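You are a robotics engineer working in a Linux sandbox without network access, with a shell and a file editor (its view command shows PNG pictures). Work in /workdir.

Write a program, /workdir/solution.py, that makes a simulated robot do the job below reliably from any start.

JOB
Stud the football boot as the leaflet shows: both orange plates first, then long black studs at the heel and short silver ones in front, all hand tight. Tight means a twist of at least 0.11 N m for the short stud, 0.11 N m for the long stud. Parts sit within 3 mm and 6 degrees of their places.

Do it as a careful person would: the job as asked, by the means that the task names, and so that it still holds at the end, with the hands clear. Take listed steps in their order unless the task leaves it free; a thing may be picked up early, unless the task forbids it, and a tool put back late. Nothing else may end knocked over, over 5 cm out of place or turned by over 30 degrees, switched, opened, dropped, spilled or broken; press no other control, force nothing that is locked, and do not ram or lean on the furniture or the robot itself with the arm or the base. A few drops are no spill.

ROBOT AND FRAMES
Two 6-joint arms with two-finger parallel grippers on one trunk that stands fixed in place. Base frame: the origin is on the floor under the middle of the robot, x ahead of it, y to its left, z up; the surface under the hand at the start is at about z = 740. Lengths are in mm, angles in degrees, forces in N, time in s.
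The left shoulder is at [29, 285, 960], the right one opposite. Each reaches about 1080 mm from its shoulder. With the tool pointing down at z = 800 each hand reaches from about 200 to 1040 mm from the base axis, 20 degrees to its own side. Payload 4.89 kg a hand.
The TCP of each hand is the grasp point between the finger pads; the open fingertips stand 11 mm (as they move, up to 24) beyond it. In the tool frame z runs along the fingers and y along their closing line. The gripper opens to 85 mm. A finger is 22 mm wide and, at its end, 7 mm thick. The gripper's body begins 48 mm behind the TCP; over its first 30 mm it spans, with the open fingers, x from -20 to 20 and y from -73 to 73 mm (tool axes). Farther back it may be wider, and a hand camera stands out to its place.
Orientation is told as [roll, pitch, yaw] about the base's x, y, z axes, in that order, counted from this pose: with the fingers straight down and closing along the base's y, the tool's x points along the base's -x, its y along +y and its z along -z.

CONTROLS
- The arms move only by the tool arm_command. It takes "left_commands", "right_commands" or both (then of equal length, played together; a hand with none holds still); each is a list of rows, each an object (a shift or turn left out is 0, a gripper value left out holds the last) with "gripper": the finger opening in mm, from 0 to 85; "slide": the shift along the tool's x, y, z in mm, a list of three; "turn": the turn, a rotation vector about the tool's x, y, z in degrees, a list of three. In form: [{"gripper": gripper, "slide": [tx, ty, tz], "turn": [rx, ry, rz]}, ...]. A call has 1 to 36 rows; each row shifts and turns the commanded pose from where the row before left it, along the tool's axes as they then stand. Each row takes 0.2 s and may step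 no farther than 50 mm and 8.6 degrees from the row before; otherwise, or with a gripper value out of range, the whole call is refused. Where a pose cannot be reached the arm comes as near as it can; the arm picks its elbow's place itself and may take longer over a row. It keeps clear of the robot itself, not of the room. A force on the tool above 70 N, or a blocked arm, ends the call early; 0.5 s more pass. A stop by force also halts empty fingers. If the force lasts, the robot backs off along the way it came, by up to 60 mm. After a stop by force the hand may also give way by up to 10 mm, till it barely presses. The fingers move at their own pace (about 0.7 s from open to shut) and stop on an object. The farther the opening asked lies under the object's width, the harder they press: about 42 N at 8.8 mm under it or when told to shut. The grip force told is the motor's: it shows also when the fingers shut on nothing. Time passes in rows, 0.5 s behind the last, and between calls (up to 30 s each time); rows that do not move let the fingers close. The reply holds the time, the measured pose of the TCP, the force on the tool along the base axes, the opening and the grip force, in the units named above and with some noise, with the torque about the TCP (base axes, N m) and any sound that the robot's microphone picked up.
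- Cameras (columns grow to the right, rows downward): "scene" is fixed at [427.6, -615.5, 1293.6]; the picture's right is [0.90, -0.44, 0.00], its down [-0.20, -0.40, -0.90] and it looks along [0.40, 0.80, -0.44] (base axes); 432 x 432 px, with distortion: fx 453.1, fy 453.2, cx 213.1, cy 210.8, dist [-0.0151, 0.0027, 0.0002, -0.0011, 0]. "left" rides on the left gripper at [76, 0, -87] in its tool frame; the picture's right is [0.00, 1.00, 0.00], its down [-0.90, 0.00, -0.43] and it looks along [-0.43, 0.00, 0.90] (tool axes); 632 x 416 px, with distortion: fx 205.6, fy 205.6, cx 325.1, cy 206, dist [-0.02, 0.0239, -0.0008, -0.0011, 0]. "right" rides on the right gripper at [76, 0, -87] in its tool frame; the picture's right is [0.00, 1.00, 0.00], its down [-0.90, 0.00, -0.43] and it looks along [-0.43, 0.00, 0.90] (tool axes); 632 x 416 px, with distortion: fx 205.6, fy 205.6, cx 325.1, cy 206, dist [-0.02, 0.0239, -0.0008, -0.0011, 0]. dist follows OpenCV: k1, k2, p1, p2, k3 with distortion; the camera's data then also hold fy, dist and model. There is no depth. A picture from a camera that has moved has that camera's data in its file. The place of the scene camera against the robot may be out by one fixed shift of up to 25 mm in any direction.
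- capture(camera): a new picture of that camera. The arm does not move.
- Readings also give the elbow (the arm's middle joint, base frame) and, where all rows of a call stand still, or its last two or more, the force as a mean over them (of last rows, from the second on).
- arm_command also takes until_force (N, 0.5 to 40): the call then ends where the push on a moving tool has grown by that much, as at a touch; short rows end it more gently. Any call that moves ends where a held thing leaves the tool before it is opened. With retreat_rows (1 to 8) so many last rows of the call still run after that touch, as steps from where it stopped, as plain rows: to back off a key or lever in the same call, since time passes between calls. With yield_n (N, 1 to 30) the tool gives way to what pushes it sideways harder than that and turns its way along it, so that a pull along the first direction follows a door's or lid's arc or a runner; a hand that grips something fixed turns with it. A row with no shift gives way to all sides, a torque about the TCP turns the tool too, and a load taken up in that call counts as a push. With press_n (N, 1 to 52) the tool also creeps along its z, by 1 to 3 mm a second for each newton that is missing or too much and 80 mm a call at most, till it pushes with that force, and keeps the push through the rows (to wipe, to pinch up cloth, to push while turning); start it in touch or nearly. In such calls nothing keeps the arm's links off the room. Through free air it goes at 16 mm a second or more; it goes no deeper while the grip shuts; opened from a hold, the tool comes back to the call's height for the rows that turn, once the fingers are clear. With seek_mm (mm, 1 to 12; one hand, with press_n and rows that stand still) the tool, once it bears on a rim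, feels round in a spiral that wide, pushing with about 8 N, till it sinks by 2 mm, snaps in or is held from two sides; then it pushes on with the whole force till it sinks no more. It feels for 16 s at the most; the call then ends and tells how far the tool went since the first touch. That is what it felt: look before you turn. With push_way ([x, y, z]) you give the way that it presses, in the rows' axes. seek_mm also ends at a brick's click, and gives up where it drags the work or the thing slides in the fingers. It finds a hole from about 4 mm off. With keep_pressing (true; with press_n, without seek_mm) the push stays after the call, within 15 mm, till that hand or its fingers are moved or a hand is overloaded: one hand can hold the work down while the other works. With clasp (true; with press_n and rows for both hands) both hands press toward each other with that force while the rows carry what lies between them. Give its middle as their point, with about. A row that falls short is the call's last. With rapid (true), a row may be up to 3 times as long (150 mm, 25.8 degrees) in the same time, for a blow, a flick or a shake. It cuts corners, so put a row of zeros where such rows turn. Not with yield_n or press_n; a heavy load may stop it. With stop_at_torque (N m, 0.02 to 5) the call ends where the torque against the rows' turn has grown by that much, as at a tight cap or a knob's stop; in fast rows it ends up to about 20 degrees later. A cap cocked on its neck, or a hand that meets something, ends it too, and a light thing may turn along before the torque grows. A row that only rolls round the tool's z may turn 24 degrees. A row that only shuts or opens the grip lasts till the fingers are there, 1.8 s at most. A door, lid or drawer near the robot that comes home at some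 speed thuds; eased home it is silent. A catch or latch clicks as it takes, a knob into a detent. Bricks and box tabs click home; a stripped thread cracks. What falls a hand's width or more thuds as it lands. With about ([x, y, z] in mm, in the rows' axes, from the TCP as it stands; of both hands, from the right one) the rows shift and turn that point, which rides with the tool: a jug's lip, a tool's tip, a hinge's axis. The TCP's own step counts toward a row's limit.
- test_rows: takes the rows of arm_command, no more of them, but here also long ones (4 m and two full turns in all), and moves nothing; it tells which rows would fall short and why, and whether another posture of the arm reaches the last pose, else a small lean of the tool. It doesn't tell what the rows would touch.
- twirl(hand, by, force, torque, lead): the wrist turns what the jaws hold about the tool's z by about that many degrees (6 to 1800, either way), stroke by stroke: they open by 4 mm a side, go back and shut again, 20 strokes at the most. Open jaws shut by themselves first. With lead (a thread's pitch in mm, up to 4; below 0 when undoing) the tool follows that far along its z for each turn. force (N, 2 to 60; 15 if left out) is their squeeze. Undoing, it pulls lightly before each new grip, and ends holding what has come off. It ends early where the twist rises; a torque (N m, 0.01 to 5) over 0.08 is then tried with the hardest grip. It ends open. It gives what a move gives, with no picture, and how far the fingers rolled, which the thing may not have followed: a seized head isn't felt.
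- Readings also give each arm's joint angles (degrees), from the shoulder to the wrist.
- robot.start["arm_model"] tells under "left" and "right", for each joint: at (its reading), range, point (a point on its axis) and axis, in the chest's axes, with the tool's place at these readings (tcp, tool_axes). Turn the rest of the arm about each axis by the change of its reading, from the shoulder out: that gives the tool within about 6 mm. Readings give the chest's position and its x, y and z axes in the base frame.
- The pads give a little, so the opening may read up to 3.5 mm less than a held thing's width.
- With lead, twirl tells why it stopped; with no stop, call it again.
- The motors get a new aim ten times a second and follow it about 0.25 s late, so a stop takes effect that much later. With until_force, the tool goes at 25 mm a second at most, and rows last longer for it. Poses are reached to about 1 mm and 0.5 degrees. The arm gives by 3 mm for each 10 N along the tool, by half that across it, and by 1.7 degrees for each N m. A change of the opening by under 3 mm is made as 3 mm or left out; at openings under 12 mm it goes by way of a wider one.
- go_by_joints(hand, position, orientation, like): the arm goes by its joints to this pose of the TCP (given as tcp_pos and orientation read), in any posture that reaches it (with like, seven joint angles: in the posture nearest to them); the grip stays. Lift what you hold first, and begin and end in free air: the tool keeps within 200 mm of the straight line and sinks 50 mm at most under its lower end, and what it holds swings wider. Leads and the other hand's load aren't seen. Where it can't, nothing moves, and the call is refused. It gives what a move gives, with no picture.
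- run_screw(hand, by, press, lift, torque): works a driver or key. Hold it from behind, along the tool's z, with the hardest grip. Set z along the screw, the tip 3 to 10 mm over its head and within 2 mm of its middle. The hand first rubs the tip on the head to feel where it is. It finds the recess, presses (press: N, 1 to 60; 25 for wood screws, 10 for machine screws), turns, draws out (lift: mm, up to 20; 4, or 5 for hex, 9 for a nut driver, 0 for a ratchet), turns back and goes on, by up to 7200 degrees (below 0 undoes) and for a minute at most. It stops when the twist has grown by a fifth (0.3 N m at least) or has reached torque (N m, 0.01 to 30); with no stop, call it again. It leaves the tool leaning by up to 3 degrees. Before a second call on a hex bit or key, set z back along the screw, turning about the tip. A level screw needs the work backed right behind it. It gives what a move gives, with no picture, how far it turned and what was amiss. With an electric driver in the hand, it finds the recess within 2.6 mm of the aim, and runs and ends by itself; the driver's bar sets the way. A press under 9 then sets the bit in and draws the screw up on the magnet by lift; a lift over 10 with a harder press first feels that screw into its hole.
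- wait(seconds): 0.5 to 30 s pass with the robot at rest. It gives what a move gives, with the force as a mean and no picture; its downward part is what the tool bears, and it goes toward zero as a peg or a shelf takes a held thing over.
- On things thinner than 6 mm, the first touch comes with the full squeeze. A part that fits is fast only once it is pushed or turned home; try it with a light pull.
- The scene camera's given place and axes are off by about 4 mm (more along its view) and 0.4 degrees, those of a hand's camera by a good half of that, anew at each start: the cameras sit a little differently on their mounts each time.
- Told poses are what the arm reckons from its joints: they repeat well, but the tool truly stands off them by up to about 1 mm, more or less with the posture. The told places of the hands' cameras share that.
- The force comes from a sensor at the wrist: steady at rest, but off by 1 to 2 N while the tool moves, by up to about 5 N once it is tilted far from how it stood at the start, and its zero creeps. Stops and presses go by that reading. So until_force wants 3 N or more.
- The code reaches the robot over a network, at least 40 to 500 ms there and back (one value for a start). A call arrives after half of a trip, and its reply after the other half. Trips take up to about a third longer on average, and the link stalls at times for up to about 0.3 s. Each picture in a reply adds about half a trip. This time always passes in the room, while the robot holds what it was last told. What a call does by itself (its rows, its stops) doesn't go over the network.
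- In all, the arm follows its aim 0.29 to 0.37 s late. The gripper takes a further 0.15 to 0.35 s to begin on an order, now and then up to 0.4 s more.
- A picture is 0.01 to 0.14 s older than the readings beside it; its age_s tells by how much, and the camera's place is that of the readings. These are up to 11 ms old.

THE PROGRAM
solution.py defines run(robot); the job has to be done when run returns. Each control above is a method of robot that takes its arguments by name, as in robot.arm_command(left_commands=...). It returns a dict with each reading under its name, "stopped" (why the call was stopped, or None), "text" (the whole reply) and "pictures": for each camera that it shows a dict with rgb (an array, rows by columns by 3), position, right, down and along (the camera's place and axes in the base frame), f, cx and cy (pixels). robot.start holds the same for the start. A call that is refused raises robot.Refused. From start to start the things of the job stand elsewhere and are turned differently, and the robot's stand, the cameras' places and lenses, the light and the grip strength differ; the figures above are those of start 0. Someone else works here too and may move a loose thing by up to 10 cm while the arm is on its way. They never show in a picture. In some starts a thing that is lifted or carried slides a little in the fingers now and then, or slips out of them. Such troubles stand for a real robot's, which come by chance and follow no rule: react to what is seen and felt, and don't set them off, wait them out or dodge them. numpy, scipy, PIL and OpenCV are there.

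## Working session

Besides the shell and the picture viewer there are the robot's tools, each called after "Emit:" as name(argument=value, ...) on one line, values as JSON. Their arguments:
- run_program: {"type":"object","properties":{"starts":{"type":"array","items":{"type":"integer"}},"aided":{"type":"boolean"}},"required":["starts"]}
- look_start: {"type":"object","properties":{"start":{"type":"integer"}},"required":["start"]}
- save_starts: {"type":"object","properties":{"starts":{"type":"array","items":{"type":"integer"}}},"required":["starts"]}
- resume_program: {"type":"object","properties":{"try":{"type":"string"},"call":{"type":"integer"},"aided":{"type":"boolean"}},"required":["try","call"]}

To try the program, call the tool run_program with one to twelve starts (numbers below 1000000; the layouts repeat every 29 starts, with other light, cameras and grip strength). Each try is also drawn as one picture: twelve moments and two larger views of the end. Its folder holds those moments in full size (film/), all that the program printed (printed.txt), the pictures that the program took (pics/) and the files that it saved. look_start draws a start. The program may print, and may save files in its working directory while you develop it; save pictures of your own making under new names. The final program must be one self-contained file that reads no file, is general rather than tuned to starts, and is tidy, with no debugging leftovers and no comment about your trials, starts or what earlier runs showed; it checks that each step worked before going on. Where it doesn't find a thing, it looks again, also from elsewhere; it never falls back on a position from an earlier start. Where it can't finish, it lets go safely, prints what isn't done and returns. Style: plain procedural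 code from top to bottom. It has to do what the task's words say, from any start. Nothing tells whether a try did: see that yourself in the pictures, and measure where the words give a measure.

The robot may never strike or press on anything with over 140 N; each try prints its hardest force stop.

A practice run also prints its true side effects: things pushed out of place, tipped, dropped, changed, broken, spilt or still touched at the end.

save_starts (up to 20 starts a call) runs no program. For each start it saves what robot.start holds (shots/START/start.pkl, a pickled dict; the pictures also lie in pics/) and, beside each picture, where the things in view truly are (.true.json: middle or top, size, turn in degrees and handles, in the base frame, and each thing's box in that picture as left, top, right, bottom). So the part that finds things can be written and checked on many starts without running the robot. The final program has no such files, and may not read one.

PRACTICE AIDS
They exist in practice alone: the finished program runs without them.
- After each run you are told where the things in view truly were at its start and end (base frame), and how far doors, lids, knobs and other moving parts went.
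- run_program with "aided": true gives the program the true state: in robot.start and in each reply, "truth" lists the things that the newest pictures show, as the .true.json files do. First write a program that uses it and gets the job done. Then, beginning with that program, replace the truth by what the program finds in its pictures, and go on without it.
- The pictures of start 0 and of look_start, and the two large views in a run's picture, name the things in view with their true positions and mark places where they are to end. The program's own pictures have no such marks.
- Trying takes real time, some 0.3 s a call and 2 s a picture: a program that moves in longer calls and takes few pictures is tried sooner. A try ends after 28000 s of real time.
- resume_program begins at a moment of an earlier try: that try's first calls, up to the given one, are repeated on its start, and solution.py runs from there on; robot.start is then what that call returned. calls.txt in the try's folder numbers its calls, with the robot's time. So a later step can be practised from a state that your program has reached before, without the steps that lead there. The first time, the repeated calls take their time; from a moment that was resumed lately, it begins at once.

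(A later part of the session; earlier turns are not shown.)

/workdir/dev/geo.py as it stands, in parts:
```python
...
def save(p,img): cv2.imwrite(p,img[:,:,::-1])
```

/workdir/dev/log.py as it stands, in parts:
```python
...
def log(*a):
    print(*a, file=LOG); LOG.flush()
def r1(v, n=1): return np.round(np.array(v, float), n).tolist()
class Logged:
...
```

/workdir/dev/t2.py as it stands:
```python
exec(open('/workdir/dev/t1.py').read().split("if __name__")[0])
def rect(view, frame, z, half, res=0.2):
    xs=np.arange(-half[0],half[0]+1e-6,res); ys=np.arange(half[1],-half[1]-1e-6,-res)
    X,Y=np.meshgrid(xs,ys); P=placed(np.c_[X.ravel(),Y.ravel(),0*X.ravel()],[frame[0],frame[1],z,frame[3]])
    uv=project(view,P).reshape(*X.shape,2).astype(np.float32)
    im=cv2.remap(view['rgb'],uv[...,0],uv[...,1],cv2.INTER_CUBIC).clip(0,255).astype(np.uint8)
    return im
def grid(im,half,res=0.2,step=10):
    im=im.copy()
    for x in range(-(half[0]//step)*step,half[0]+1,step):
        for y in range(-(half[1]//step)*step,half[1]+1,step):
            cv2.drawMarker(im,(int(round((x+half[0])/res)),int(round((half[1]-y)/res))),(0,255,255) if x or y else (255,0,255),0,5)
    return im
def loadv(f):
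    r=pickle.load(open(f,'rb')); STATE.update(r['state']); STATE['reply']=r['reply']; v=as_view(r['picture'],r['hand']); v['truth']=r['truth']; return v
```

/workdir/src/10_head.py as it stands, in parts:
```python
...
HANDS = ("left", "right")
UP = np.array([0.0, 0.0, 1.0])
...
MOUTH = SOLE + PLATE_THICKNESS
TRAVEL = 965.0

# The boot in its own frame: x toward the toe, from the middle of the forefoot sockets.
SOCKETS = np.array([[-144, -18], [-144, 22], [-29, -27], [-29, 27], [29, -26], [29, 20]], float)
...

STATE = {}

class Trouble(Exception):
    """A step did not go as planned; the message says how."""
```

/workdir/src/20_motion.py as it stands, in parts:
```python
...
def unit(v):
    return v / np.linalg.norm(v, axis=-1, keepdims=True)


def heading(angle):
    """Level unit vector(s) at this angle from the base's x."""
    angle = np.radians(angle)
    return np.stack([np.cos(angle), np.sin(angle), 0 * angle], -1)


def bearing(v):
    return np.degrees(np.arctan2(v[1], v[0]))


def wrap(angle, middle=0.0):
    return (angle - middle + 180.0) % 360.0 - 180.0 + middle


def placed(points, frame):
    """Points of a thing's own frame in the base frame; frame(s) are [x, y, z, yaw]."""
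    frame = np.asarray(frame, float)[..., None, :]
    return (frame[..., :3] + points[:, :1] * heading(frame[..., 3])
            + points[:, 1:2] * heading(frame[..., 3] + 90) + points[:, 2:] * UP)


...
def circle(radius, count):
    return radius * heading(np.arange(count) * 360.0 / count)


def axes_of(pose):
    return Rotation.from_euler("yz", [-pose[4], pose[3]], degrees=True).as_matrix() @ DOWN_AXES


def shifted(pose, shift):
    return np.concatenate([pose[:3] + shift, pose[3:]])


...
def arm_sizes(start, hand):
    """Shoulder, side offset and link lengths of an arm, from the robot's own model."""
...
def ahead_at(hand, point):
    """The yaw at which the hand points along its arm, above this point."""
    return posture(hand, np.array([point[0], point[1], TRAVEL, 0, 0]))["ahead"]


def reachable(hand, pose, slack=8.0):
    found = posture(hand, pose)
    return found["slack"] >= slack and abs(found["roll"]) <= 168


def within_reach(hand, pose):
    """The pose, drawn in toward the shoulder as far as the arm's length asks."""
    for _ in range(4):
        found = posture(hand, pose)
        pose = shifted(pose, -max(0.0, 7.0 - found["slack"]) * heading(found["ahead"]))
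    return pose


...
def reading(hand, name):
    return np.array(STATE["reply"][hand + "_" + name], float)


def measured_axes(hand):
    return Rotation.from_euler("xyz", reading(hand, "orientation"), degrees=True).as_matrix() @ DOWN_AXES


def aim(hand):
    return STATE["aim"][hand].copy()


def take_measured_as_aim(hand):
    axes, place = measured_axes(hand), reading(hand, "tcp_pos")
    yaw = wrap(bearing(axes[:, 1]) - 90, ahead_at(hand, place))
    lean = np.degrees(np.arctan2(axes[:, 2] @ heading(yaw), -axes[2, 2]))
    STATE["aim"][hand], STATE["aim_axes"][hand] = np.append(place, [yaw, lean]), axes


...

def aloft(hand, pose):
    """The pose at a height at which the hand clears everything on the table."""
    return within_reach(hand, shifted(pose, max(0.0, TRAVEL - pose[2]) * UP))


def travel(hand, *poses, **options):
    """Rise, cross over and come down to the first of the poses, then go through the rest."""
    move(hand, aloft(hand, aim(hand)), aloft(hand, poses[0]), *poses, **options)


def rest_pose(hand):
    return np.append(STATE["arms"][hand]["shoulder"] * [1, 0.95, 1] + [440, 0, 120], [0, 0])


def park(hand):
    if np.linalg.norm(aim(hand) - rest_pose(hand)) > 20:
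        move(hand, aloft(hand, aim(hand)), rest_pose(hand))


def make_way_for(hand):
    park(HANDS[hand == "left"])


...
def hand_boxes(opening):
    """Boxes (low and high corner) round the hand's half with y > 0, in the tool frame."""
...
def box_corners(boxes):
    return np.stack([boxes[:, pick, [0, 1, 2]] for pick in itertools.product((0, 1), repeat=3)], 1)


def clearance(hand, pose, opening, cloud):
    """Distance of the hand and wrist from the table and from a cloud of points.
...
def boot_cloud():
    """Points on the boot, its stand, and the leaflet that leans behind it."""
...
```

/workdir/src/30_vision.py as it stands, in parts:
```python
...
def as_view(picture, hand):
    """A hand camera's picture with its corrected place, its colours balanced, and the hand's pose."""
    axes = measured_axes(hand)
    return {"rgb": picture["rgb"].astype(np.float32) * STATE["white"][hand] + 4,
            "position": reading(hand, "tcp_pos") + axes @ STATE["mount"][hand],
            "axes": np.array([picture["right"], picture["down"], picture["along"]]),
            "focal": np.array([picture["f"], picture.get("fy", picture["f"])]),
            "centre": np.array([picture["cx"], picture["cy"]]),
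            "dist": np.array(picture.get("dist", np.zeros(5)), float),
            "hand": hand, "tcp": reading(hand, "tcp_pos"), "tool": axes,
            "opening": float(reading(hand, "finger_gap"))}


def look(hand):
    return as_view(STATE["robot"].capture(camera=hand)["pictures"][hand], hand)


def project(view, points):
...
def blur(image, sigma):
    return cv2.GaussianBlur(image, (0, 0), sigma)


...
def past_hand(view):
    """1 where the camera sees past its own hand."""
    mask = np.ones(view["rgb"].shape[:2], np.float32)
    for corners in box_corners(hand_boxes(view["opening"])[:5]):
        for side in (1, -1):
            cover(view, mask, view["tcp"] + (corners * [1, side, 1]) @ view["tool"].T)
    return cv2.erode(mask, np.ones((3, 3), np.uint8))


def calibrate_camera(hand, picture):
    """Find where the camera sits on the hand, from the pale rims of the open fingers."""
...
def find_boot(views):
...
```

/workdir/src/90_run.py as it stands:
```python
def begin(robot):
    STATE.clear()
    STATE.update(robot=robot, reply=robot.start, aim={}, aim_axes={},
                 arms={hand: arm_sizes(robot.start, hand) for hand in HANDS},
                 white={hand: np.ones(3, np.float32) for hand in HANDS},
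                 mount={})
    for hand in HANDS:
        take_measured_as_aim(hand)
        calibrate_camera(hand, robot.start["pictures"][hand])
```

View /workdir/v/a.png

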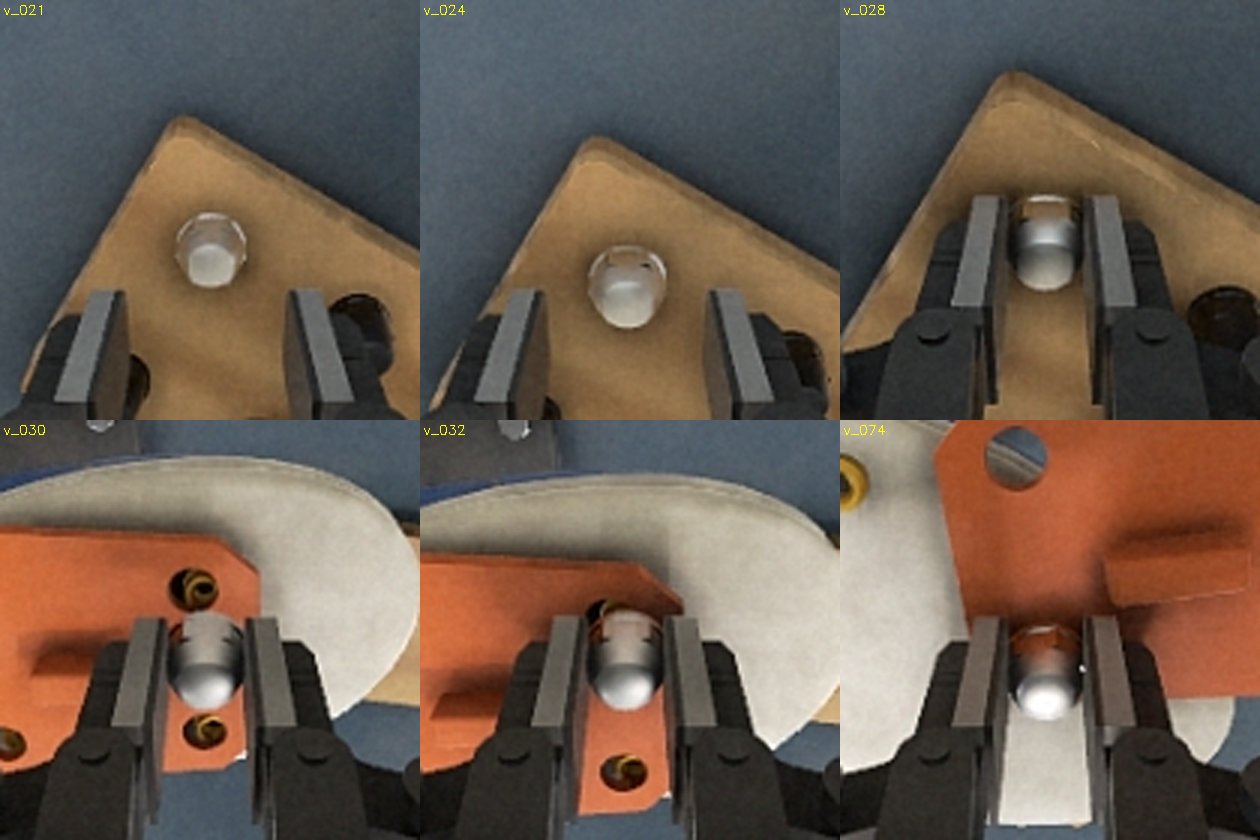

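```bash
cd /workdir; python3 - <<'EOF'
s=open('src/20_motion.py').read()
a=s.index('def take_measured_as_aim'); b=s.index('def aloft')
s=s[:a]+'''def measured_pose(hand):
    axes, place = measured_axes(hand), reading(hand, "tcp_pos")
    yaw = wrap(bearing(axes[:, 1]) - 90, ahead_at(hand, place))
    return np.append(place, [yaw, np.degrees(np.arctan2(axes[:, 2] @ heading(yaw), -axes[2, 2]))])


def take_measured_as_aim(hand):
    STATE["aim"][hand], STATE["aim_axes"][hand] = measured_pose(hand), measured_axes(hand)


def off_aim(hand):
    """How far the hand is from its aim: the shift in mm, or twice the turn in degrees."""
    turn = Rotation.from_matrix(STATE["aim_axes"][hand].T @ measured_axes(hand)).magnitude()
    return max(np.linalg.norm(reading(hand, "tcp_pos") - aim(hand)[:3]), 2 * np.degrees(turn))


def between(start, end, step, turn):
    """Evenly spaced poses from after start to end."""
    count = max(np.linalg.norm(end[:3] - start[:3]) / step, np.hypot(*(end - start)[3:]) / turn, 1)
    return list(np.linspace(start, end, int(np.ceil(count)) + 1)[1:])


def along(poses, step=45.0, turn=8.0):
    return [pose for start, end in zip(poses, poses[1:]) for pose in between(start, end, step, turn)]


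def play(hand, steps, **options):
    """Run steps that are poses or finger openings. Returns why a call was stopped, if one was."""
    for first in range(0, len(steps), 36):
        poses, axes, rows = [aim(hand)], STATE["aim_axes"][hand], []
        for step in steps[first:first + 36]:
            if np.ndim(step) == 0:
                rows.append({"gripper": float(step)})
                continue
            turn = Rotation.from_matrix(axes.T @ axes_of(step)).as_rotvec(degrees=True)
            rows.append({"slide": ((step[:3] - poses[-1][:3]) @ axes).round(4).tolist(), "turn": turn.round(4).tolist()})
            poses, axes = poses + [step], axes_of(step)
        try:
            STATE["reply"] = STATE["robot"].arm_command(**{hand + "_commands": rows}, **options)
        except STATE["robot"].Refused as refusal:
            raise Trouble("the robot refused a move (%s)" % refusal) from None
        STATE["aim"][hand], STATE["aim_axes"][hand] = poses[-1], axes
        stopped = STATE["reply"]["stopped"]
        if stopped and len(poses) > 1:
            passed = np.array(along(poses, 0.2, 0.2))
            pose = passed[np.linalg.norm(passed - measured_pose(hand), axis=1).argmin()]
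            STATE["aim"][hand], STATE["aim_axes"][hand] = pose, axes_of(pose)
        if off_aim(hand) > 7:
            take_measured_as_aim(hand)
            stopped = stopped or "the arm fell short"
        if stopped:
            return stopped
    return None


def move(hand, *poses, step=45.0, opening=None, **options):
    """Go through free air in straight lines, and come to rest at the last pose."""
    if off_aim(hand) > 1.5:
        take_measured_as_aim(hand)
    first = [] if opening is None else [opening]
    stopped = play(hand, first + along([aim(hand), *poses], step) + [poses[-1]], **options)
    if stopped:
        raise Trouble(stopped)


def arrive(hand, pose):
    """Go a short way to a pose, and correct what the arm missed."""
    move(hand, pose, step=15)
    miss = pose[:3] - reading(hand, "tcp_pos")
    if np.hypot(*miss[:2]) > 0.8:
        play(hand, [shifted(pose, 0.8 * miss)] * 2)
        STATE["aim"][hand] = pose


def feel(hand, shift, force=4.0):
    """Move slowly by this shift; True if something was touched on the way."""
    return bool(play(hand, along([aim(hand), shifted(aim(hand), shift)], 2.0), until_force=force))


'''+s[b:]
a=s.index('def travel'); b=s.index('def rest_pose')
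s=s[:a]+'''def travel(hand, way, opening=None):
    """Leave by the way the hand came, cross over and come down along this way."""
    make_way_for(hand)
    rise(hand, aloft(hand, way[0]), opening=opening)
    STATE["way_out"][hand] = way[::-1]
    move(hand, *way, step=30)


def rise(hand, *poses, opening=None):
    way = [pose for pose in STATE["way_out"][hand] if pose[2] > aim(hand)[2]] or [aim(hand)]
    steps = along([aim(hand), *way, aloft(hand, way[-1])], 25)
    move(hand, *steps, *poses)
    STATE["way_out"][hand] = []
    if opening is not None and abs(reading(hand, "finger_gap") - opening) > 3:
        play(hand, [opening])


'''+s[b:]
s=s.replace("        move(hand, aloft(hand, aim(hand)), rest_pose(hand))","        rise(hand, rest_pose(hand))")
s+='''def is_clear(hand, pose, opening, cloud):
    return reachable(hand, pose) and clearance(hand, pose, opening, cloud) >= 5.5


def way_in(hand, pose, opening, cloud):
    """Poses from aloft down to a little before this pose along which the hand stays clear, or None."""
    if not is_clear(hand, pose, opening, cloud):
        return None
    forward = axes_of(pose)[:, 2]
    for back in (0, 50, 110, 180) if pose[4] else (0,):
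        entry = within_reach(hand, shifted(pose, -(HOVER + back) * forward))
        way = [aloft(hand, entry), entry, within_reach(hand, shifted(pose, -HOVER * forward))]
        if all(clearance(hand, passed, opening, cloud) >= 5.5 for passed in along(way + [pose], 14)):
            return way
    return None


def holding(point, yaw, lean, offset):
    """The pose at which a point with this offset in the tool frame lies here."""
    pose = np.append(point, [yaw, lean])
    return shifted(pose, -axes_of(pose) @ offset)


'''
open('src/20_motion.py','w').write(s)
s=open('src/10_head.py').read()
s=s.replace("TRAVEL = 965.0\n","TRAVEL = 965.0\nHOVER = 28.0\n")
open('src/10_head.py','w').write(s)
s=open('src/30_vision.py').read()
s=s.replace(' * STATE["white"][hand] + 4',' + 4').replace(", its colours balanced,",",")
open('src/30_vision.py','w').write(s)
open('src/90_run.py','w').write('''def begin(robot):
    STATE.clear()
    STATE.update(robot=robot, reply=robot.start, aim={}, aim_axes={}, mount={},
                 way_out={hand: [] for hand in HANDS},
                 arms={hand: arm_sizes(robot.start, hand) for hand in HANDS})
    for hand in HANDS:
        take_measured_as_aim(hand)
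        calibrate_camera(hand, robot.start["pictures"][hand])


''')
EOF
cat > dev/e3.py <<'EOF'
def boot_point(x, y, z):
    return placed(np.array([[x, y, z]], float), STATE["boot"] * [1, 1, 0, 1])[0]
def in_sight(view_from, point, cloud):
    ray = unit(view_from - point); d = (cloud - point) @ ray
    side = np.linalg.norm(cloud - point - d[:, None] * ray, axis=1)
    return not ((d > 30) & (d < np.linalg.norm(view_from - point)) & (side < 16)).any()
def close_views(hand, point, cloud, count=2):
    found = []
    ahead = ahead_at(hand, point)
    for back, lean, turn in itertools.product((35, 70, 130), (0, -15, 15, 30), (0, 45, -45, 90, -90, 135, -135)):
        pose = holding(point, ahead + turn, lean, np.array([0, 0, 20 + back]))
        eye = pose[:3] + axes_of(pose) @ STATE["mount"][hand]
        if all(unit(eye - point) @ e < 0.83 for e, _ in found) and in_sight(eye, point, cloud):
            way = way_in(hand, pose, 40, cloud)
            if way: found.append((unit(eye - point), way + [pose]))
        if len(found) == count: break
    return [w for _, w in found]
def run(robot):
    begin(Logged(robot)); T = []
    for h, y in (("left", 200), ("right", -100)):
        make_way_for(h)
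        move(h, np.array([700, y, 1080, 0, 15.])); v = look(h); b = find_boot([v]); log("survey", h, b); T += STATE["robot"].truth
        if b is not None: STATE["boot"] = b
        p = within_reach(h, np.append(boot_point(-45, -15, 990), [STATE["boot"][3] + 90, 0]))
        move(h, p); v = look(h); b = find_boot([v]); log("close", h, None if b is None else r1(b, 2))
        if b is not None: STATE["boot"] = b
        x = -330 if h == "left" else 170
        move(h, within_reach(h, np.append(boot_point(x, -60, 1000), [STATE["boot"][3] + 90, 0]))); look(h); T += STATE["robot"].truth
    studs = list({tuple(t["centre"]): t for t in T if t["name"] in ("short stud", "long stud")}.values())
    cloud = np.vstack([boot_cloud()] + [np.array(t["centre"]) + circle(9, 6) + [0, 0, 12] for t in studs])
    loose = [t for t in studs if t["centre"][2] < 760]
    pick = loose + [t for t in studs if t["centre"][2] > 760 and "short" in t["name"]][:1] + [t for t in studs if t["centre"][2] > 760 and "long" in t["name"]][:1]
    for t in pick:
        P = np.array(t["centre"]); ways = close_views("right", P, cloud, 3 if t in loose else 2); log(t, len(ways))
        for w in ways:
            travel("right", w, opening=40); look("right")
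    park("right")
EOF
cat src/*.py dev/log.py dev/e3.py > solution.py
```

```text
(no output)
```

Emit:
run_program(starts=[31,32,33,36,40,46], aided=true)

```text
start 31: the program ran to its end; ended at 82 s after 37 calls; force stops 0; side effects: none; picture: runs/013_start31/film.png
truly, at the start (base frame, mm): forefoot plate middle [797.0, 382.0, 768.0], turned -67.0 degrees; heel plate middle [891.0, 423.0, 762.0], turned -67.0 degrees; short stud middle [737.0, -60.0, 765.0], turned -59.0 degrees; short stud middle [789.0, -146.0, 765.0], turned -59.0 degrees; short stud middle [841.0, 4.0, 749.0], turned 120.0 degrees; short stud middle [809.0, -75.0, 765.0], turned -59.0 degrees; long stud middle [763.0, -103.0, 768.0], turned -59.0 degrees; long stud middle [835.0, -118.0, 768.0], turned -59.0 degrees; plate rest middle [838.0, 400.0, 750.0], turned -67.0 degrees; stud holder middle [786.0, -89.0, 750.0], turned -59.0 degrees
truly, at the end (base frame, mm): forefoot plate middle [797.0, 382.0, 768.0], turned -67.0 degrees; heel plate middle [891.0, 423.0, 762.0], turned -67.0 degrees; short stud middle [737.0, -60.0, 765.0], turned -59.0 degrees; short stud middle [789.0, -146.0, 765.0], turned -59.0 degrees; short stud middle [841.0, 4.0, 749.0], turned 120.0 degrees; short stud middle [809.0, -75.0, 765.0], turned -59.0 degrees; long stud middle [763.0, -103.0, 768.0], turned -59.0 degrees; long stud middle [835.0, -118.0, 768.0], turned -59.0 degrees

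start 32: the program ran to its end; ended at 92 s after 37 calls; force stops 0; side effects: none; picture: runs/013_start32/film.png
truly, at the start (base frame, mm): forefoot plate middle [715.0, 213.0, 768.0], turned -64.0 degrees; heel plate middle [807.0, 259.0, 762.0], turned -64.0 degrees; short stud middle [772.0, -128.0, 765.0], turned -118.0 degrees; short stud middle [724.0, -217.0, 765.0], turned -118.0 degrees; short stud middle [819.0, -154.0, 765.0], turned -118.0 degrees; short stud middle [796.0, -198.0, 765.0], turned -118.0 degrees; long stud middle [748.0, -173.0, 768.0], turned -118.0 degrees; long stud middle [821.0, -268.0, 748.0], turned -164.0 degrees; plate rest middle [755.0, 233.0, 750.0], turned -64.0 degrees
truly, at the end (base frame, mm): forefoot plate middle [715.0, 213.0, 768.0], turned -64.0 degrees; heel plate middle [807.0, 259.0, 762.0], turned -64.0 degrees; short stud middle [772.0, -128.0, 765.0], turned -118.0 degrees; short stud middle [724.0, -217.0, 765.0], turned -118.0 degrees; short stud middle [819.0, -154.0, 765.0], turned -118.0 degrees; short stud middle [796.0, -198.0, 765.0], turned -118.0 degrees; long stud middle [748.0, -173.0, 768.0], turned -118.0 degrees; long stud middle [821.0, -268.0, 748.0], turned -164.0 degrees

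start 33: the program crashed; ended at 32 s after 19 calls; force stops 0; side effects: none; picture: runs/013_start33/film.png
truly, at the start (base frame, mm): forefoot plate middle [828.0, 276.0, 768.0], turned -53.0 degrees; heel plate middle [909.0, 339.0, 762.0], turned -53.0 degrees; short stud middle [851.0, -180.0, 765.0], turned -114.0 degrees; short stud middle [810.0, -272.0, 765.0], turned -114.0 degrees; short stud middle [965.0, -229.0, 749.0], turned 69.0 degrees; short stud middle [880.0, -248.0, 765.0], turned -114.0 degrees; long stud middle [830.0, -226.0, 768.0], turned -114.0 degrees; long stud middle [859.0, -294.0, 768.0], turned -114.0 degrees; stud holder middle [855.0, -237.0, 750.0], turned -114.0 degrees
truly, at the end (base frame, mm): forefoot plate middle [828.0, 276.0, 768.0], turned -53.0 degrees; heel plate middle [909.0, 339.0, 762.0], turned -53.0 degrees; short stud middle [851.0, -180.0, 765.0], turned -114.0 degrees; short stud middle [810.0, -272.0, 765.0], turned -114.0 degrees; short stud middle [965.0, -229.0, 749.0], turned 69.0 degrees; short stud middle [880.0, -248.0, 765.0], turned -114.0 degrees; long stud middle [830.0, -226.0, 768.0], turned -114.0 degrees; long stud middle [859.0, -294.0, 768.0], turned -114.0 degrees; stud holder middle [855.0, -237.0, 750.0], turned -114.0 degrees; boot leaflet middle [1116.0, 35.0, 873.0], turned -90.0 degrees
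Traceback (most recent call last):
  File "solution.py", line 588, in run
    travel("right", w, opening=40); look("right")
    ~~~~~~^^^^^^^^^^^^^^^^^^^^^^^^
  File "solution.py", line 245, in travel
    rise(hand, aloft(hand, way[0]), opening=opening)
    ~~~~^^^^^^^^^^^^^^^^^^^^^^^^^^^^^^^^^^^^^^^^^^^^
  File "solution.py", line 253, in rise
    move(hand, *steps, *poses)
    ~~~~^^^^^^^^^^^^^^^^^^^^^^
  File "solution.py", line 220, in move
    raise Trouble(stopped)
<run_path>.Trouble: the arm fell short

start 36: the program ran to its end; ended at 84 s after 37 calls; force stops 0; side effects: none; picture: runs/013_start36/film.png
truly, at the start (base frame, mm): forefoot plate middle [815.0, 283.0, 768.0], turned -60.0 degrees; heel plate middle [903.0, 335.0, 762.0], turned -60.0 degrees; short stud middle [662.0, -192.0, 765.0], turned -82.0 degrees; short stud middle [676.0, -292.0, 765.0], turned -82.0 degrees; short stud middle [781.0, -168.0, 749.0], turned 105.0 degrees; short stud middle [723.0, -235.0, 765.0], turned -82.0 degrees; long stud middle [669.0, -242.0, 768.0], turned -82.0 degrees; long stud middle [729.0, -284.0, 768.0], turned -82.0 degrees; stud holder middle [696.0, -238.0, 750.0], turned -82.0 degrees
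truly, at the end (base frame, mm): forefoot plate middle [815.0, 283.0, 768.0], turned -60.0 degrees; heel plate middle [903.0, 335.0, 762.0], turned -60.0 degrees; short stud middle [662.0, -192.0, 765.0], turned -82.0 degrees; short stud middle [676.0, -292.0, 765.0], turned -82.0 degrees; short stud middle [781.0, -168.0, 749.0], turned 105.0 degrees; short stud middle [723.0, -235.0, 765.0], turned -82.0 degrees; long stud middle [669.0, -242.0, 768.0], turned -82.0 degrees; long stud middle [729.0, -284.0, 768.0], turned -82.0 degrees; stud holder middle [696.0, -238.0, 750.0], turned -82.0 degrees

start 40: the program ran to its end; ended at 88 s after 37 calls; force stops 0; side effects: none; picture: runs/013_start40/film.png
truly, at the start (base frame, mm): forefoot plate middle [718.0, 148.0, 768.0], turned -84.0 degrees; heel plate middle [820.0, 160.0, 762.0], turned -84.0 degrees; short stud middle [789.0, -228.0, 765.0], turned -87.0 degrees; short stud middle [794.0, -328.0, 765.0], turned -87.0 degrees; short stud middle [843.0, -226.0, 765.0], turned -87.0 degrees; short stud middle [845.0, -276.0, 765.0], turned -87.0 degrees; long stud middle [791.0, -278.0, 768.0], turned -87.0 degrees; long stud middle [880.0, -309.0, 751.0], turned -33.0 degrees; plate rest middle [763.0, 154.0, 750.0], turned -84.0 degrees; stud holder middle [818.0, -277.0, 750.0], turned -87.0 degrees
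truly, at the end (base frame, mm): forefoot plate middle [718.0, 148.0, 768.0], turned -84.0 degrees; heel plate middle [820.0, 160.0, 762.0], turned -84.0 degrees; short stud middle [789.0, -228.0, 765.0], turned -87.0 degrees; short stud middle [794.0, -328.0, 765.0], turned -87.0 degrees; short stud middle [843.0, -226.0, 765.0], turned -87.0 degrees; short stud middle [845.0, -276.0, 765.0], turned -87.0 degrees; long stud middle [791.0, -278.0, 768.0], turned -87.0 degrees

start 46: the program crashed; ended at 30 s after 19 calls; force stops 0; side effects: none; picture: runs/013_start46/film.png
truly, at the start (base frame, mm): forefoot plate middle [707.0, 316.0, 768.0], turned -115.0 degrees; heel plate middle [800.0, 273.0, 762.0], turned -115.0 degrees; short stud middle [796.0, -55.0, 765.0], turned -117.0 degrees; short stud middle [750.0, -144.0, 765.0], turned -117.0 degrees; short stud middle [906.0, -111.0, 749.0], turned -149.0 degrees; short stud middle [821.0, -124.0, 765.0], turned -117.0 degrees; long stud middle [773.0, -99.0, 768.0], turned -117.0 degrees; long stud middle [798.0, -169.0, 768.0], turned -117.0 degrees; stud holder middle [797.0, -112.0, 750.0], turned -117.0 degrees
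truly, at the end (base frame, mm): forefoot plate middle [707.0, 316.0, 768.0], turned -115.0 degrees; heel plate middle [800.0, 273.0, 762.0], turned -115.0 degrees; short stud middle [796.0, -55.0, 765.0], turned -117.0 degrees; short stud middle [750.0, -144.0, 765.0], turned -117.0 degrees; short stud middle [906.0, -111.0, 749.0], turned -149.0 degrees; short stud middle [821.0, -124.0, 765.0], turned -117.0 degrees; long stud middle [773.0, -99.0, 768.0], turned -117.0 degrees; long stud middle [798.0, -169.0, 768.0], turned -117.0 degrees; stud holder middle [797.0, -112.0, 750.0], turned -117.0 degrees; boot leaflet middle [1152.0, 71.0, 873.0], turned -90.0 degrees; plate rest middle [748.0, 298.0, 750.0], turned -115.0 degrees
Traceback (most recent call last):
  File "solution.py", line 588, in run
    travel("right", w, opening=40); look("right")
    ~~~~~~^^^^^^^^^^^^^^^^^^^^^^^^
  File "solution.py", line 245, in travel
    rise(hand, aloft(hand, way[0]), opening=opening)
    ~~~~^^^^^^^^^^^^^^^^^^^^^^^^^^^^^^^^^^^^^^^^^^^^
  File "solution.py", line 253, in rise
    move(hand, *steps, *poses)
    ~~~~^^^^^^^^^^^^^^^^^^^^^^
  File "solution.py", line 220, in move
    raise Trouble(stopped)
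<run_path>.Trouble: the arm fell short
```

```bash
cd /workdir; for d in $(ls -d runs/* | tail -6); do echo $d; grep -v "^#" $d/log.txt | cut -c1-150; grep STOP $d/log.txt | cut -c1-250; done
```

```text
runs/013_start31
survey left [868.7  93.4   0.  -90. ]
close left [870.91, 94.26, 0.0, -90.31]
survey right [869.4  89.4   0.  -90.2]
close right [869.65, 93.19, 0.0, -90.05]
{'name': 'short stud', 'centre': [841.0, 4.0, 749.0], 'size': [19.0, 19.0, 19.0], 'yaw': 120.0, 'tilt': 97, 'foot_top_z': [737.0, 761.0]} 3
{'name': 'short stud', 'centre': [737.0, -60.0, 765.0], 'size': [19.0, 19.0, 19.0], 'yaw': -59.0, 'tilt': 0, 'foot_top_z': [756.0, 775.0]} 2
{'name': 'long stud', 'centre': [763.0, -103.0, 768.0], 'size': [19.0, 19.0, 24.0], 'yaw': -59.0, 'tilt': 0, 'foot_top_z': [756.0, 780.0]} 2
runs/013_start32
survey left [870.5 -46.3   0.  -89.6]
close left None
survey right [869.  -48.8   0.  -90. ]
close right [870.96, -47.65, 0.0, -90.11]
{'name': 'long stud', 'centre': [821.0, -268.0, 748.0], 'size': [19.0, 19.0, 24.0], 'yaw': -164.0, 'tilt': 100, 'foot_top_z': [735.0, 761.0]} 3
{'name': 'short stud', 'centre': [772.0, -128.0, 765.0], 'size': [19.0, 19.0, 19.0], 'yaw': -118.0, 'tilt': 0, 'foot_top_z': [756.0, 775.0]} 2
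{'name': 'long stud', 'centre': [748.0, -173.0, 768.0], 'size': [19.0, 19.0, 24.0], 'yaw': -118.0, 'tilt': 0, 'foot_top_z': [756.0, 780.0]} 2
runs/013_start33
survey left [835.4 -10.5   0.  -90.1]
close left [836.27, -11.51, 0.0, -90.08]
survey right [834.2 -12.    0.  -90. ]
close right [835.58, -11.98, 0.0, -89.96]
{'name': 'short stud', 'centre': [965.0, -229.0, 749.0], 'size': [19.0, 19.0, 19.0], 'yaw': 69.0, 'tilt': 97, 'foot_top_z': [735.0, 763.0]} 3
    >> right hand out of reach, approached as far as the arm can: row 13 (row 13: joint 3 at its end (1 is at the shoulder); short by 1.0 mm and 8.0 d
runs/013_start36
survey left [835.4 -11.8   0.  -89.9]
close left [836.83, -11.77, 0.0, -90.1]
survey right [835.4 -11.3   0.  -90.4]
close right [835.3, -10.71, 0.0, -90.42]
{'name': 'short stud', 'centre': [781.0, -168.0, 749.0], 'size': [19.0, 19.0, 19.0], 'yaw': 105.0, 'tilt': 97, 'foot_top_z': [735.0, 763.0]} 3
{'name': 'short stud', 'centre': [662.0, -192.0, 765.0], 'size': [19.0, 19.0, 19.0], 'yaw': -82.0, 'tilt': 0, 'foot_top_z': [756.0, 775.0]} 2
{'name': 'long stud', 'centre': [669.0, -242.0, 768.0], 'size': [19.0, 19.0, 24.0], 'yaw': -82.0, 'tilt': 0, 'foot_top_z': [756.0, 780.0]} 2
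runs/013_start40
survey left [ 872.8 -116.4    0.   -89.5]
close left [870.76, -116.94, 0.0, -89.8]
survey right [ 869.6 -117.5    0.   -89.9]
close right [871.24, -117.99, 0.0, -89.88]
{'name': 'long stud', 'centre': [880.0, -309.0, 751.0], 'size': [19.0, 19.0, 24.0], 'yaw': -33.0, 'tilt': 29, 'foot_top_z': [735.0, 768.0]} 3
{'name': 'short stud', 'centre': [789.0, -228.0, 765.0], 'size': [19.0, 19.0, 19.0], 'yaw': -87.0, 'tilt': 0, 'foot_top_z': [756.0, 775.0]} 2
{'name': 'long stud', 'centre': [791.0, -278.0, 768.0], 'size': [19.0, 19.0, 24.0], 'yaw': -87.0, 'tilt': 0, 'foot_top_z': [756.0, 780.0]} 2
runs/013_start46
survey left [869.7  23.    0.  -90. ]
close left [871.07, 23.01, 0.0, -90.11]
survey right [870.7  23.4   0.  -90.1]
close right [872.0, 23.09, 0.0, -90.09]
{'name': 'short stud', 'centre': [906.0, -111.0, 749.0], 'size': [19.0, 19.0, 19.0], 'yaw': -149.0, 'tilt': 97, 'foot_top_z': [737.0, 761.0]} 3
    >> right hand out of reach, approached as far as the arm can: row 12 (row 12: joint 3 at its end (1 is at the shoulder); short by 1.0 mm and 7.0 d
```

```bash
cd /workdir; cat > dev/t3.py <<'EOF'
exec(open('/workdir/dev/t2.py').read())
import re,ast
def stud_sets(run):
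    out=[];cur=None
    for l in open(run+'/log.txt'):
        if l.startswith("{'name'"): cur=(ast.literal_eval(l[:l.rindex('}')+1]),[]); out.append(cur)
        m=re.match(r'#(\d+) capture',l)
        if m and cur: cur[1].append(loadv(run+'/v_%03d.pkl'%int(m[1])))
    return [o for o in out if o[1]]
def crop(v,P,h=30,s=3):
    u=project(v,np.array(P,float)).round().astype(int); im=np.pad(v['rgb'].clip(0,255).astype(np.uint8),((h,h),(h,h),(0,0)))
    return cv2.resize(im[u[1]:u[1]+2*h,u[0]:u[0]+2*h],None,fx=s,fy=s,interpolation=cv2.INTER_CUBIC),u-h
def sheet(rows,f):
    W=max(len(r) for r in rows); z=np.zeros_like(rows[0][0])
    geo.save(f,np.vstack([np.hstack(r+[z]*(W-len(r))) for r in rows]))
EOF
python3 - <<'EOF'
exec(open('/workdir/dev/t3.py').read())
rows=[]
for r in sorted(glob.glob('runs/013_*')):
    rows.append([crop(v,t['centre'])[0] for t,vs in stud_sets(r) for v in vs])
sheet(rows,'v/a.png')
EOF
```

```text
(no output)
```

View /workdir/v/a.png

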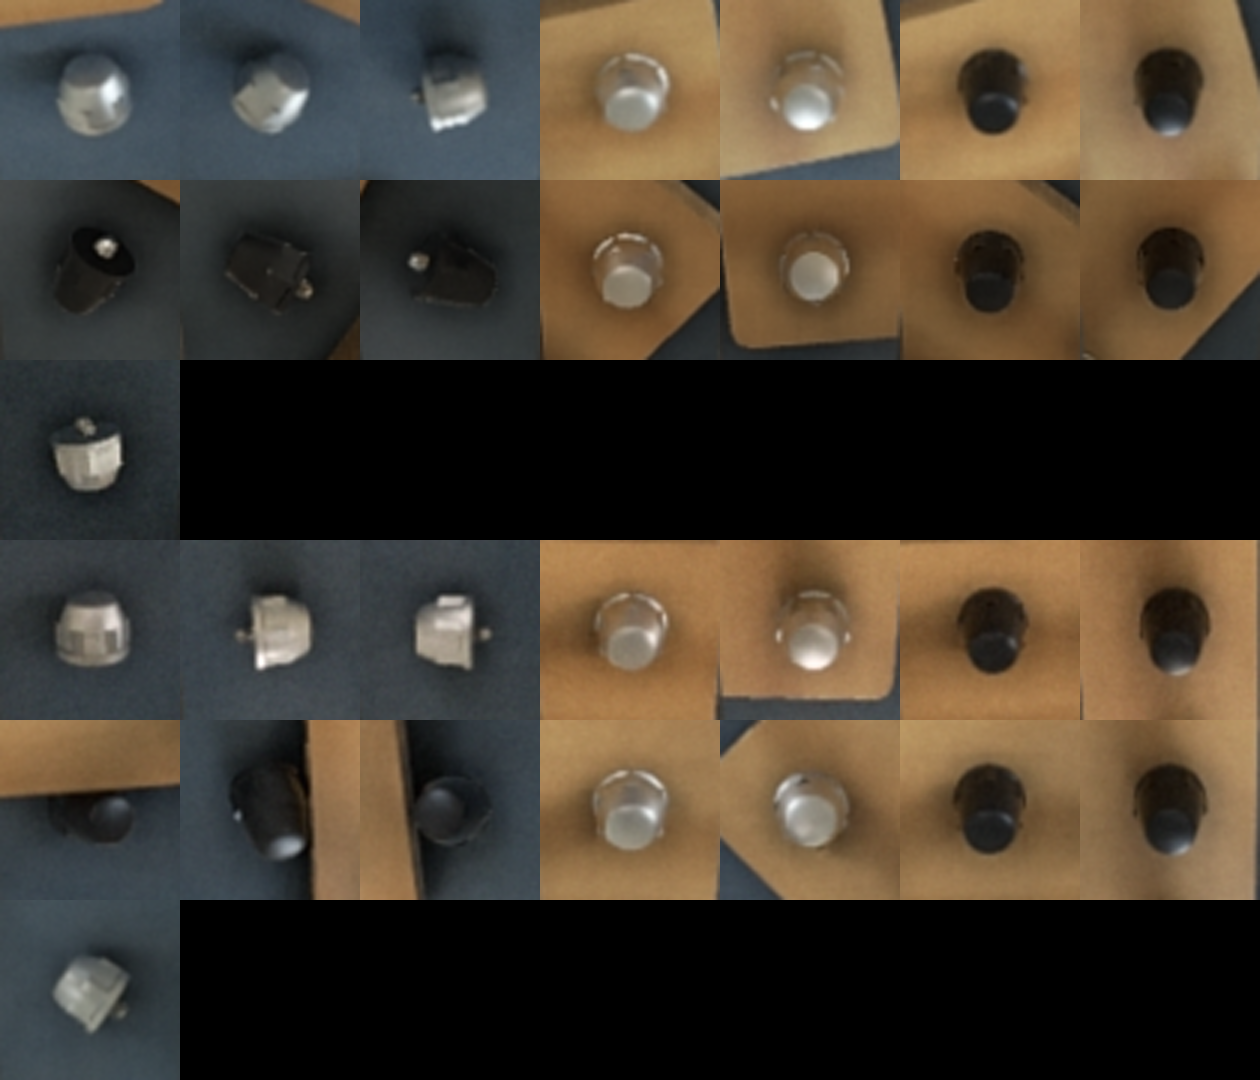

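```bash
cd /workdir; cat > src/40_studs_seen.py <<'EOF'
# ---------------------------------------------------------------- finding studs
# A stud's pose is that of a hand whose fingers point along its thread, with the TCP
# in the middle of its flange's underside.

def stud_axis(yaw, tilt):
    """Unit vector(s) from a stud's flange toward its head."""
    tilt = np.radians(tilt)[..., None]
    return np.cos(tilt) * UP - np.sin(tilt) * heading(yaw)


def stud_edges(kind, axes, toward):
    """Edges of studs with these axes, seen from one direction: their points about the
    stud's middle, normals that point to the paler side of a black stud, and lengths."""
    length = STUD_LENGTH[kind]
    heights, radii = np.array([[0, 1.5, 7.3, length - 0.4], [9.5, 9.5, 8.6, 5.9]])
    heights = heights - length / 2
    across = unit(np.cross(toward, [0.6, 0.8, 0.01]))
    ring = circle(1.0, 24) @ np.array([across, np.cross(toward, across), toward])
    axes = axes[:, None]
    slope = (ring * axes).sum(-1, keepdims=True)
    radial = ring - slope * axes
    widest = (heights * slope + radii * np.linalg.norm(radial, axis=-1, keepdims=True)).argmax(-1)[..., None]
    radial = unit(radial + 1e-6 * across)
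    facing = axes @ toward
    face = np.where(facing > 0, 3, 0)[..., None]
    outline = heights[widest] * axes + radii[widest] * radial
    rim = heights[face] * axes + radii[face] * radial
    stub = (heights[0] - 2.6) * axes + 2.6 * ring
    points, normals, lengths = [], [], []
    for corners, sign, weight in ((outline, 1, 1.0), (rim, -1, 0.5 * (widest != face)[..., 0] * (abs(facing) > 0.2)),
                                  (stub, -1, 1.0 * (facing < 0.15))):
        chord = np.roll(corners, -1, 1) - corners
        for share in (0.17, 0.5, 0.83) if corners is outline else (0.5,):
            points.append(corners + share * chord)
            normals.append(np.broadcast_to(sign * unit(ring + np.roll(ring, -1, 0)), corners.shape))
            lengths.append(weight * np.linalg.norm(np.cross(chord, toward), axis=-1) / (3 if corners is outline else 1))
    return np.hstack(points), np.hstack(normals), np.hstack(lengths)


def edge_maps(view, kind, centre):
    """A patch round a point, enlarged: how much each pixel is an edge, for 24 directions."""
    corner = project(view, centre) - PATCH / 2 / ZOOM
    warp = np.column_stack([ZOOM * np.eye(2), -ZOOM * corner])
    logs = np.log(cv2.warpAffine(view["rgb"], warp, (PATCH, PATCH), flags=cv2.INTER_CUBIC,
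                                 borderMode=cv2.BORDER_REPLICATE).clip(4) + 8)
    down, right = np.gradient(blur(logs, 0.55 * ZOOM) * ZOOM, axis=(0, 1))
    rises = [right * c + down * s for c, s, _ in circle(1.0, 24).astype(np.float32)]
    if kind == "long":
        strength = np.tanh(np.array([rise.mean(2) for rise in rises]) / 0.09)
    else:
        strength = np.tanh(np.array([np.linalg.norm(rise + 2 * (rise - rise.mean(2, keepdims=True)), axis=2)
                                     for rise in rises]) / 0.2)
    visible = cv2.warpAffine(past_hand(view), warp, (PATCH, PATCH))
    return corner, (strength - 0.5 * np.abs(np.roll(strength, 6, 0)) - 0.2) * visible


def stud_scores(view, maps, kind, axes, middles):
    """The length of edge that the view confirms, for each axis and each place of the middle."""
    corner, strength = maps
    centre = middles.mean(0)
    points, normals, lengths = stud_edges(kind, axes, unit(view["position"] - centre))
    pixels = project(view, centre + points)
    outward = project(view, centre + points + 0.1 * normals) - pixels
    directions = np.round(np.arctan2(outward[..., 1], outward[..., 0]) * 12 / np.pi).astype(int) % 24
    shifts = (project(view, middles) - project(view, centre))[:, None]
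    scores = []
    for edge, direction, length in zip(pixels - corner, directions, lengths):
        at = np.clip(np.round((edge + shifts) * ZOOM).astype(int), 0, PATCH - 1)
        scores.append(strength[direction, at[..., 1], at[..., 0]] @ length)
    return np.array(scores)


def lattice(reach, step, rise=0.0):
    level, upright = np.arange(-reach, reach + 1e-6, step), np.arange(-rise, rise + 1e-6, step)
    return np.array(list(itertools.product(level, level, upright)))


def fit_stud(views, kind, middle, tilts, reach, rise, yaws=np.arange(0, 360, 15.0)):
    """For each tilt, the stud's best pose near this middle and its score; the best comes first."""
    maps = [edge_maps(view, kind, middle) for view in views]
    fits = []
    for tilt in tilts:
        place, turns = middle, yaws if tilt % 180 else yaws[:1]
        for shifts in (lattice(reach, min(1.5, reach / 3), rise), lattice(1.5, 0.5, min(rise, 1.5)),
                       lattice(0.4, 0.2, min(rise, 0.4))):
            axes = stud_axis(turns, np.full(len(turns), tilt))
            scores = sum(stud_scores(view, found, kind, axes, place + shifts) for view, found in zip(views, maps))
            turn, shift = np.unravel_index(scores.argmax(), scores.shape)
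            place, yaw = place + shifts[shift], turns[turn]
            turns = yaw + np.arange(-12, 13, 3.0) if len(turns) > 1 else turns
        fits.append((scores.max() / len(views), np.append(place - STUD_LENGTH[kind] / 2 * axes[turn], [yaw, tilt])))
    return sorted(fits, key=lambda fit: -fit[0])


EOF
python3 - <<'EOF'
s=open('/workdir/src/10_head.py').read()
s=s.replace("STATE = {}",'''STUD_LENGTH = {"short": 15.0, "long": 20.0}
PATCH, ZOOM = 360, 3

STATE = {}''')
open('/workdir/src/10_head.py','w').write(s)
s=open('/workdir/src/30_vision.py').read()
s=s.replace("for corners in box_corners(hand_boxes(view[\"opening\"])[:5]):","boxes = hand_boxes(view[\"opening\"])[:5]\n    boxes[3:, :, 2] = np.minimum(boxes[3:, :, 2], [[-40], [-52]])\n    for corners in box_corners(boxes):") if False else s
open('/workdir/src/30_vision.py','w').write(s)
EOF
cat >> dev/t3.py <<'EOF'
def draw(v,kind,pose,P,h=30,s=3,gam=0.7):
    im,c=crop(v,P,h,s); im=(255*(im/255)**gam).astype(np.uint8)
    ax=stud_axis(np.array([pose[3]]),np.array([pose[4]])); mid=pose[:3]+STUD_LENGTH[kind]/2*ax[0]
    pts,_,w=stud_edges(kind,ax,unit(v['position']-mid))
    for p in (project(v,mid+pts[0])[w[0]>0.05]-c+.5)*s-.5:
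        x,y=p.round().astype(int)
        if 0<=x<im.shape[1] and 0<=y<im.shape[0]: im[y,x]=(0,255,0)
    return im
EOF
cat > dev/t4.py <<'EOF'
exec(open('/workdir/dev/t3.py').read())
rows=[];rng=np.random.default_rng(0)
for r in sorted(glob.glob(sys.argv[1])):
    row=[]
    for t,vs in stud_sets(r):
        kind=t['name'].split()[0]; t0=time.time(); P=np.array(t['centre'])
        f=fit_stud(vs,kind,P+rng.uniform(-4,4,3),(0,29,98,180),9,7.5)
        p=f[0][1]; ax=stud_axis(p[3],p[4]); 
        other=fit_stud(vs,'long' if kind=='short' else 'short',P,(0,98),6,6)[0][0]
        print(r[-7:],kind,t['tilt'],len(vs),'err',p[:3]+ax*(STUD_LENGTH[kind]-4)/2-P,'yaw',p[3],[(int(q[4]),round(float(s),1)) for s,q in f],'other %.1f'%other,'%.1fs'%(time.time()-t0))
        row+=[draw(v,kind,p,P) for v in vs]
    if row: rows.append(row)
sheet(rows,'v/a.png')
EOF
python3 dev/t4.py 'runs/013_*'
```

```text
start31 short 97 3 err [ 0.56  0.86 -0.09] yaw 27.0 [(98, 32.3), (180, 22.0), (29, 21.6), (0, 20.2)] other -0.4 1.4s
start31 short 0 2 err [0.33 0.51 0.1 ] yaw 0.0 [(0, 33.7), (98, 26.3), (180, 26.2), (29, 26.0)] other 0.3 1.0s
start31 long 0 2 err [ 1.35  1.24 -2.55] yaw 0.0 [(0, 31.9), (98, 26.3), (29, 25.1), (180, 8.4)] other 36.6 1.0s
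start32 long 100 3 err [  4.23  -5.88 -12.53] yaw 219.0 [(29, 8.0), (98, 5.5), (0, 0.9), (180, -9.4)] other 27.9 1.3s
start32 short 0 2 err [ 0.06 -0.93 -0.86] yaw 0.0 [(0, 38.5), (29, 30.9), (180, 30.0), (98, 28.9)] other -7.5 0.9s
start32 long 0 2 err [ 0.41 -0.59 -1.67] yaw 0.0 [(0, 30.9), (98, 21.1), (29, 19.0), (180, 4.9)] other 35.4 0.9s
start33 short 97 1 err [1.2  0.72 2.7 ] yaw 324.0 [(98, 42.9), (29, 29.1), (180, 28.6), (0, 26.6)] other 8.5 0.5s
start36 short 97 3 err [-0.37 -0.02  1.16] yaw 12.0 [(98, 34.6), (180, 30.6), (29, 23.9), (0, 23.1)] other -13.7 1.4s
start36 short 0 2 err [-0.58 -0.43  1.48] yaw 0.0 [(0, 32.3), (180, 26.5), (29, 25.6), (98, 25.6)] other 4.3 1.0s
start36 long 0 2 err [ 0.05  0.68 -1.7 ] yaw 0.0 [(0, 31.9), (98, 21.6), (29, 21.5), (180, 9.4)] other 35.5 1.0s
start40 long 29 3 err [-1.29 -5.11  0.96] yaw 90.0 [(98, 9.8), (29, 1.8), (0, -6.4), (180, -9.1)] other 19.2 1.5s
start40 short 0 2 err [ 0.17 -0.3  -1.42] yaw 0.0 [(0, 37.2), (29, 31.7), (180, 31.2), (98, 26.5)] other -3.0 1.0s
start40 long 0 2 err [ 1.09  0.12 -2.33] yaw 0.0 [(0, 31.0), (29, 22.3), (98, 21.5), (180, 8.5)] other 36.3 1.0s
start46 short 97 1 err [ 1.21 -0.14 -1.45] yaw 339.0 [(98, 40.8), (29, 29.6), (180, 29.2), (0, 28.7)] other 12.0 0.5s
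```

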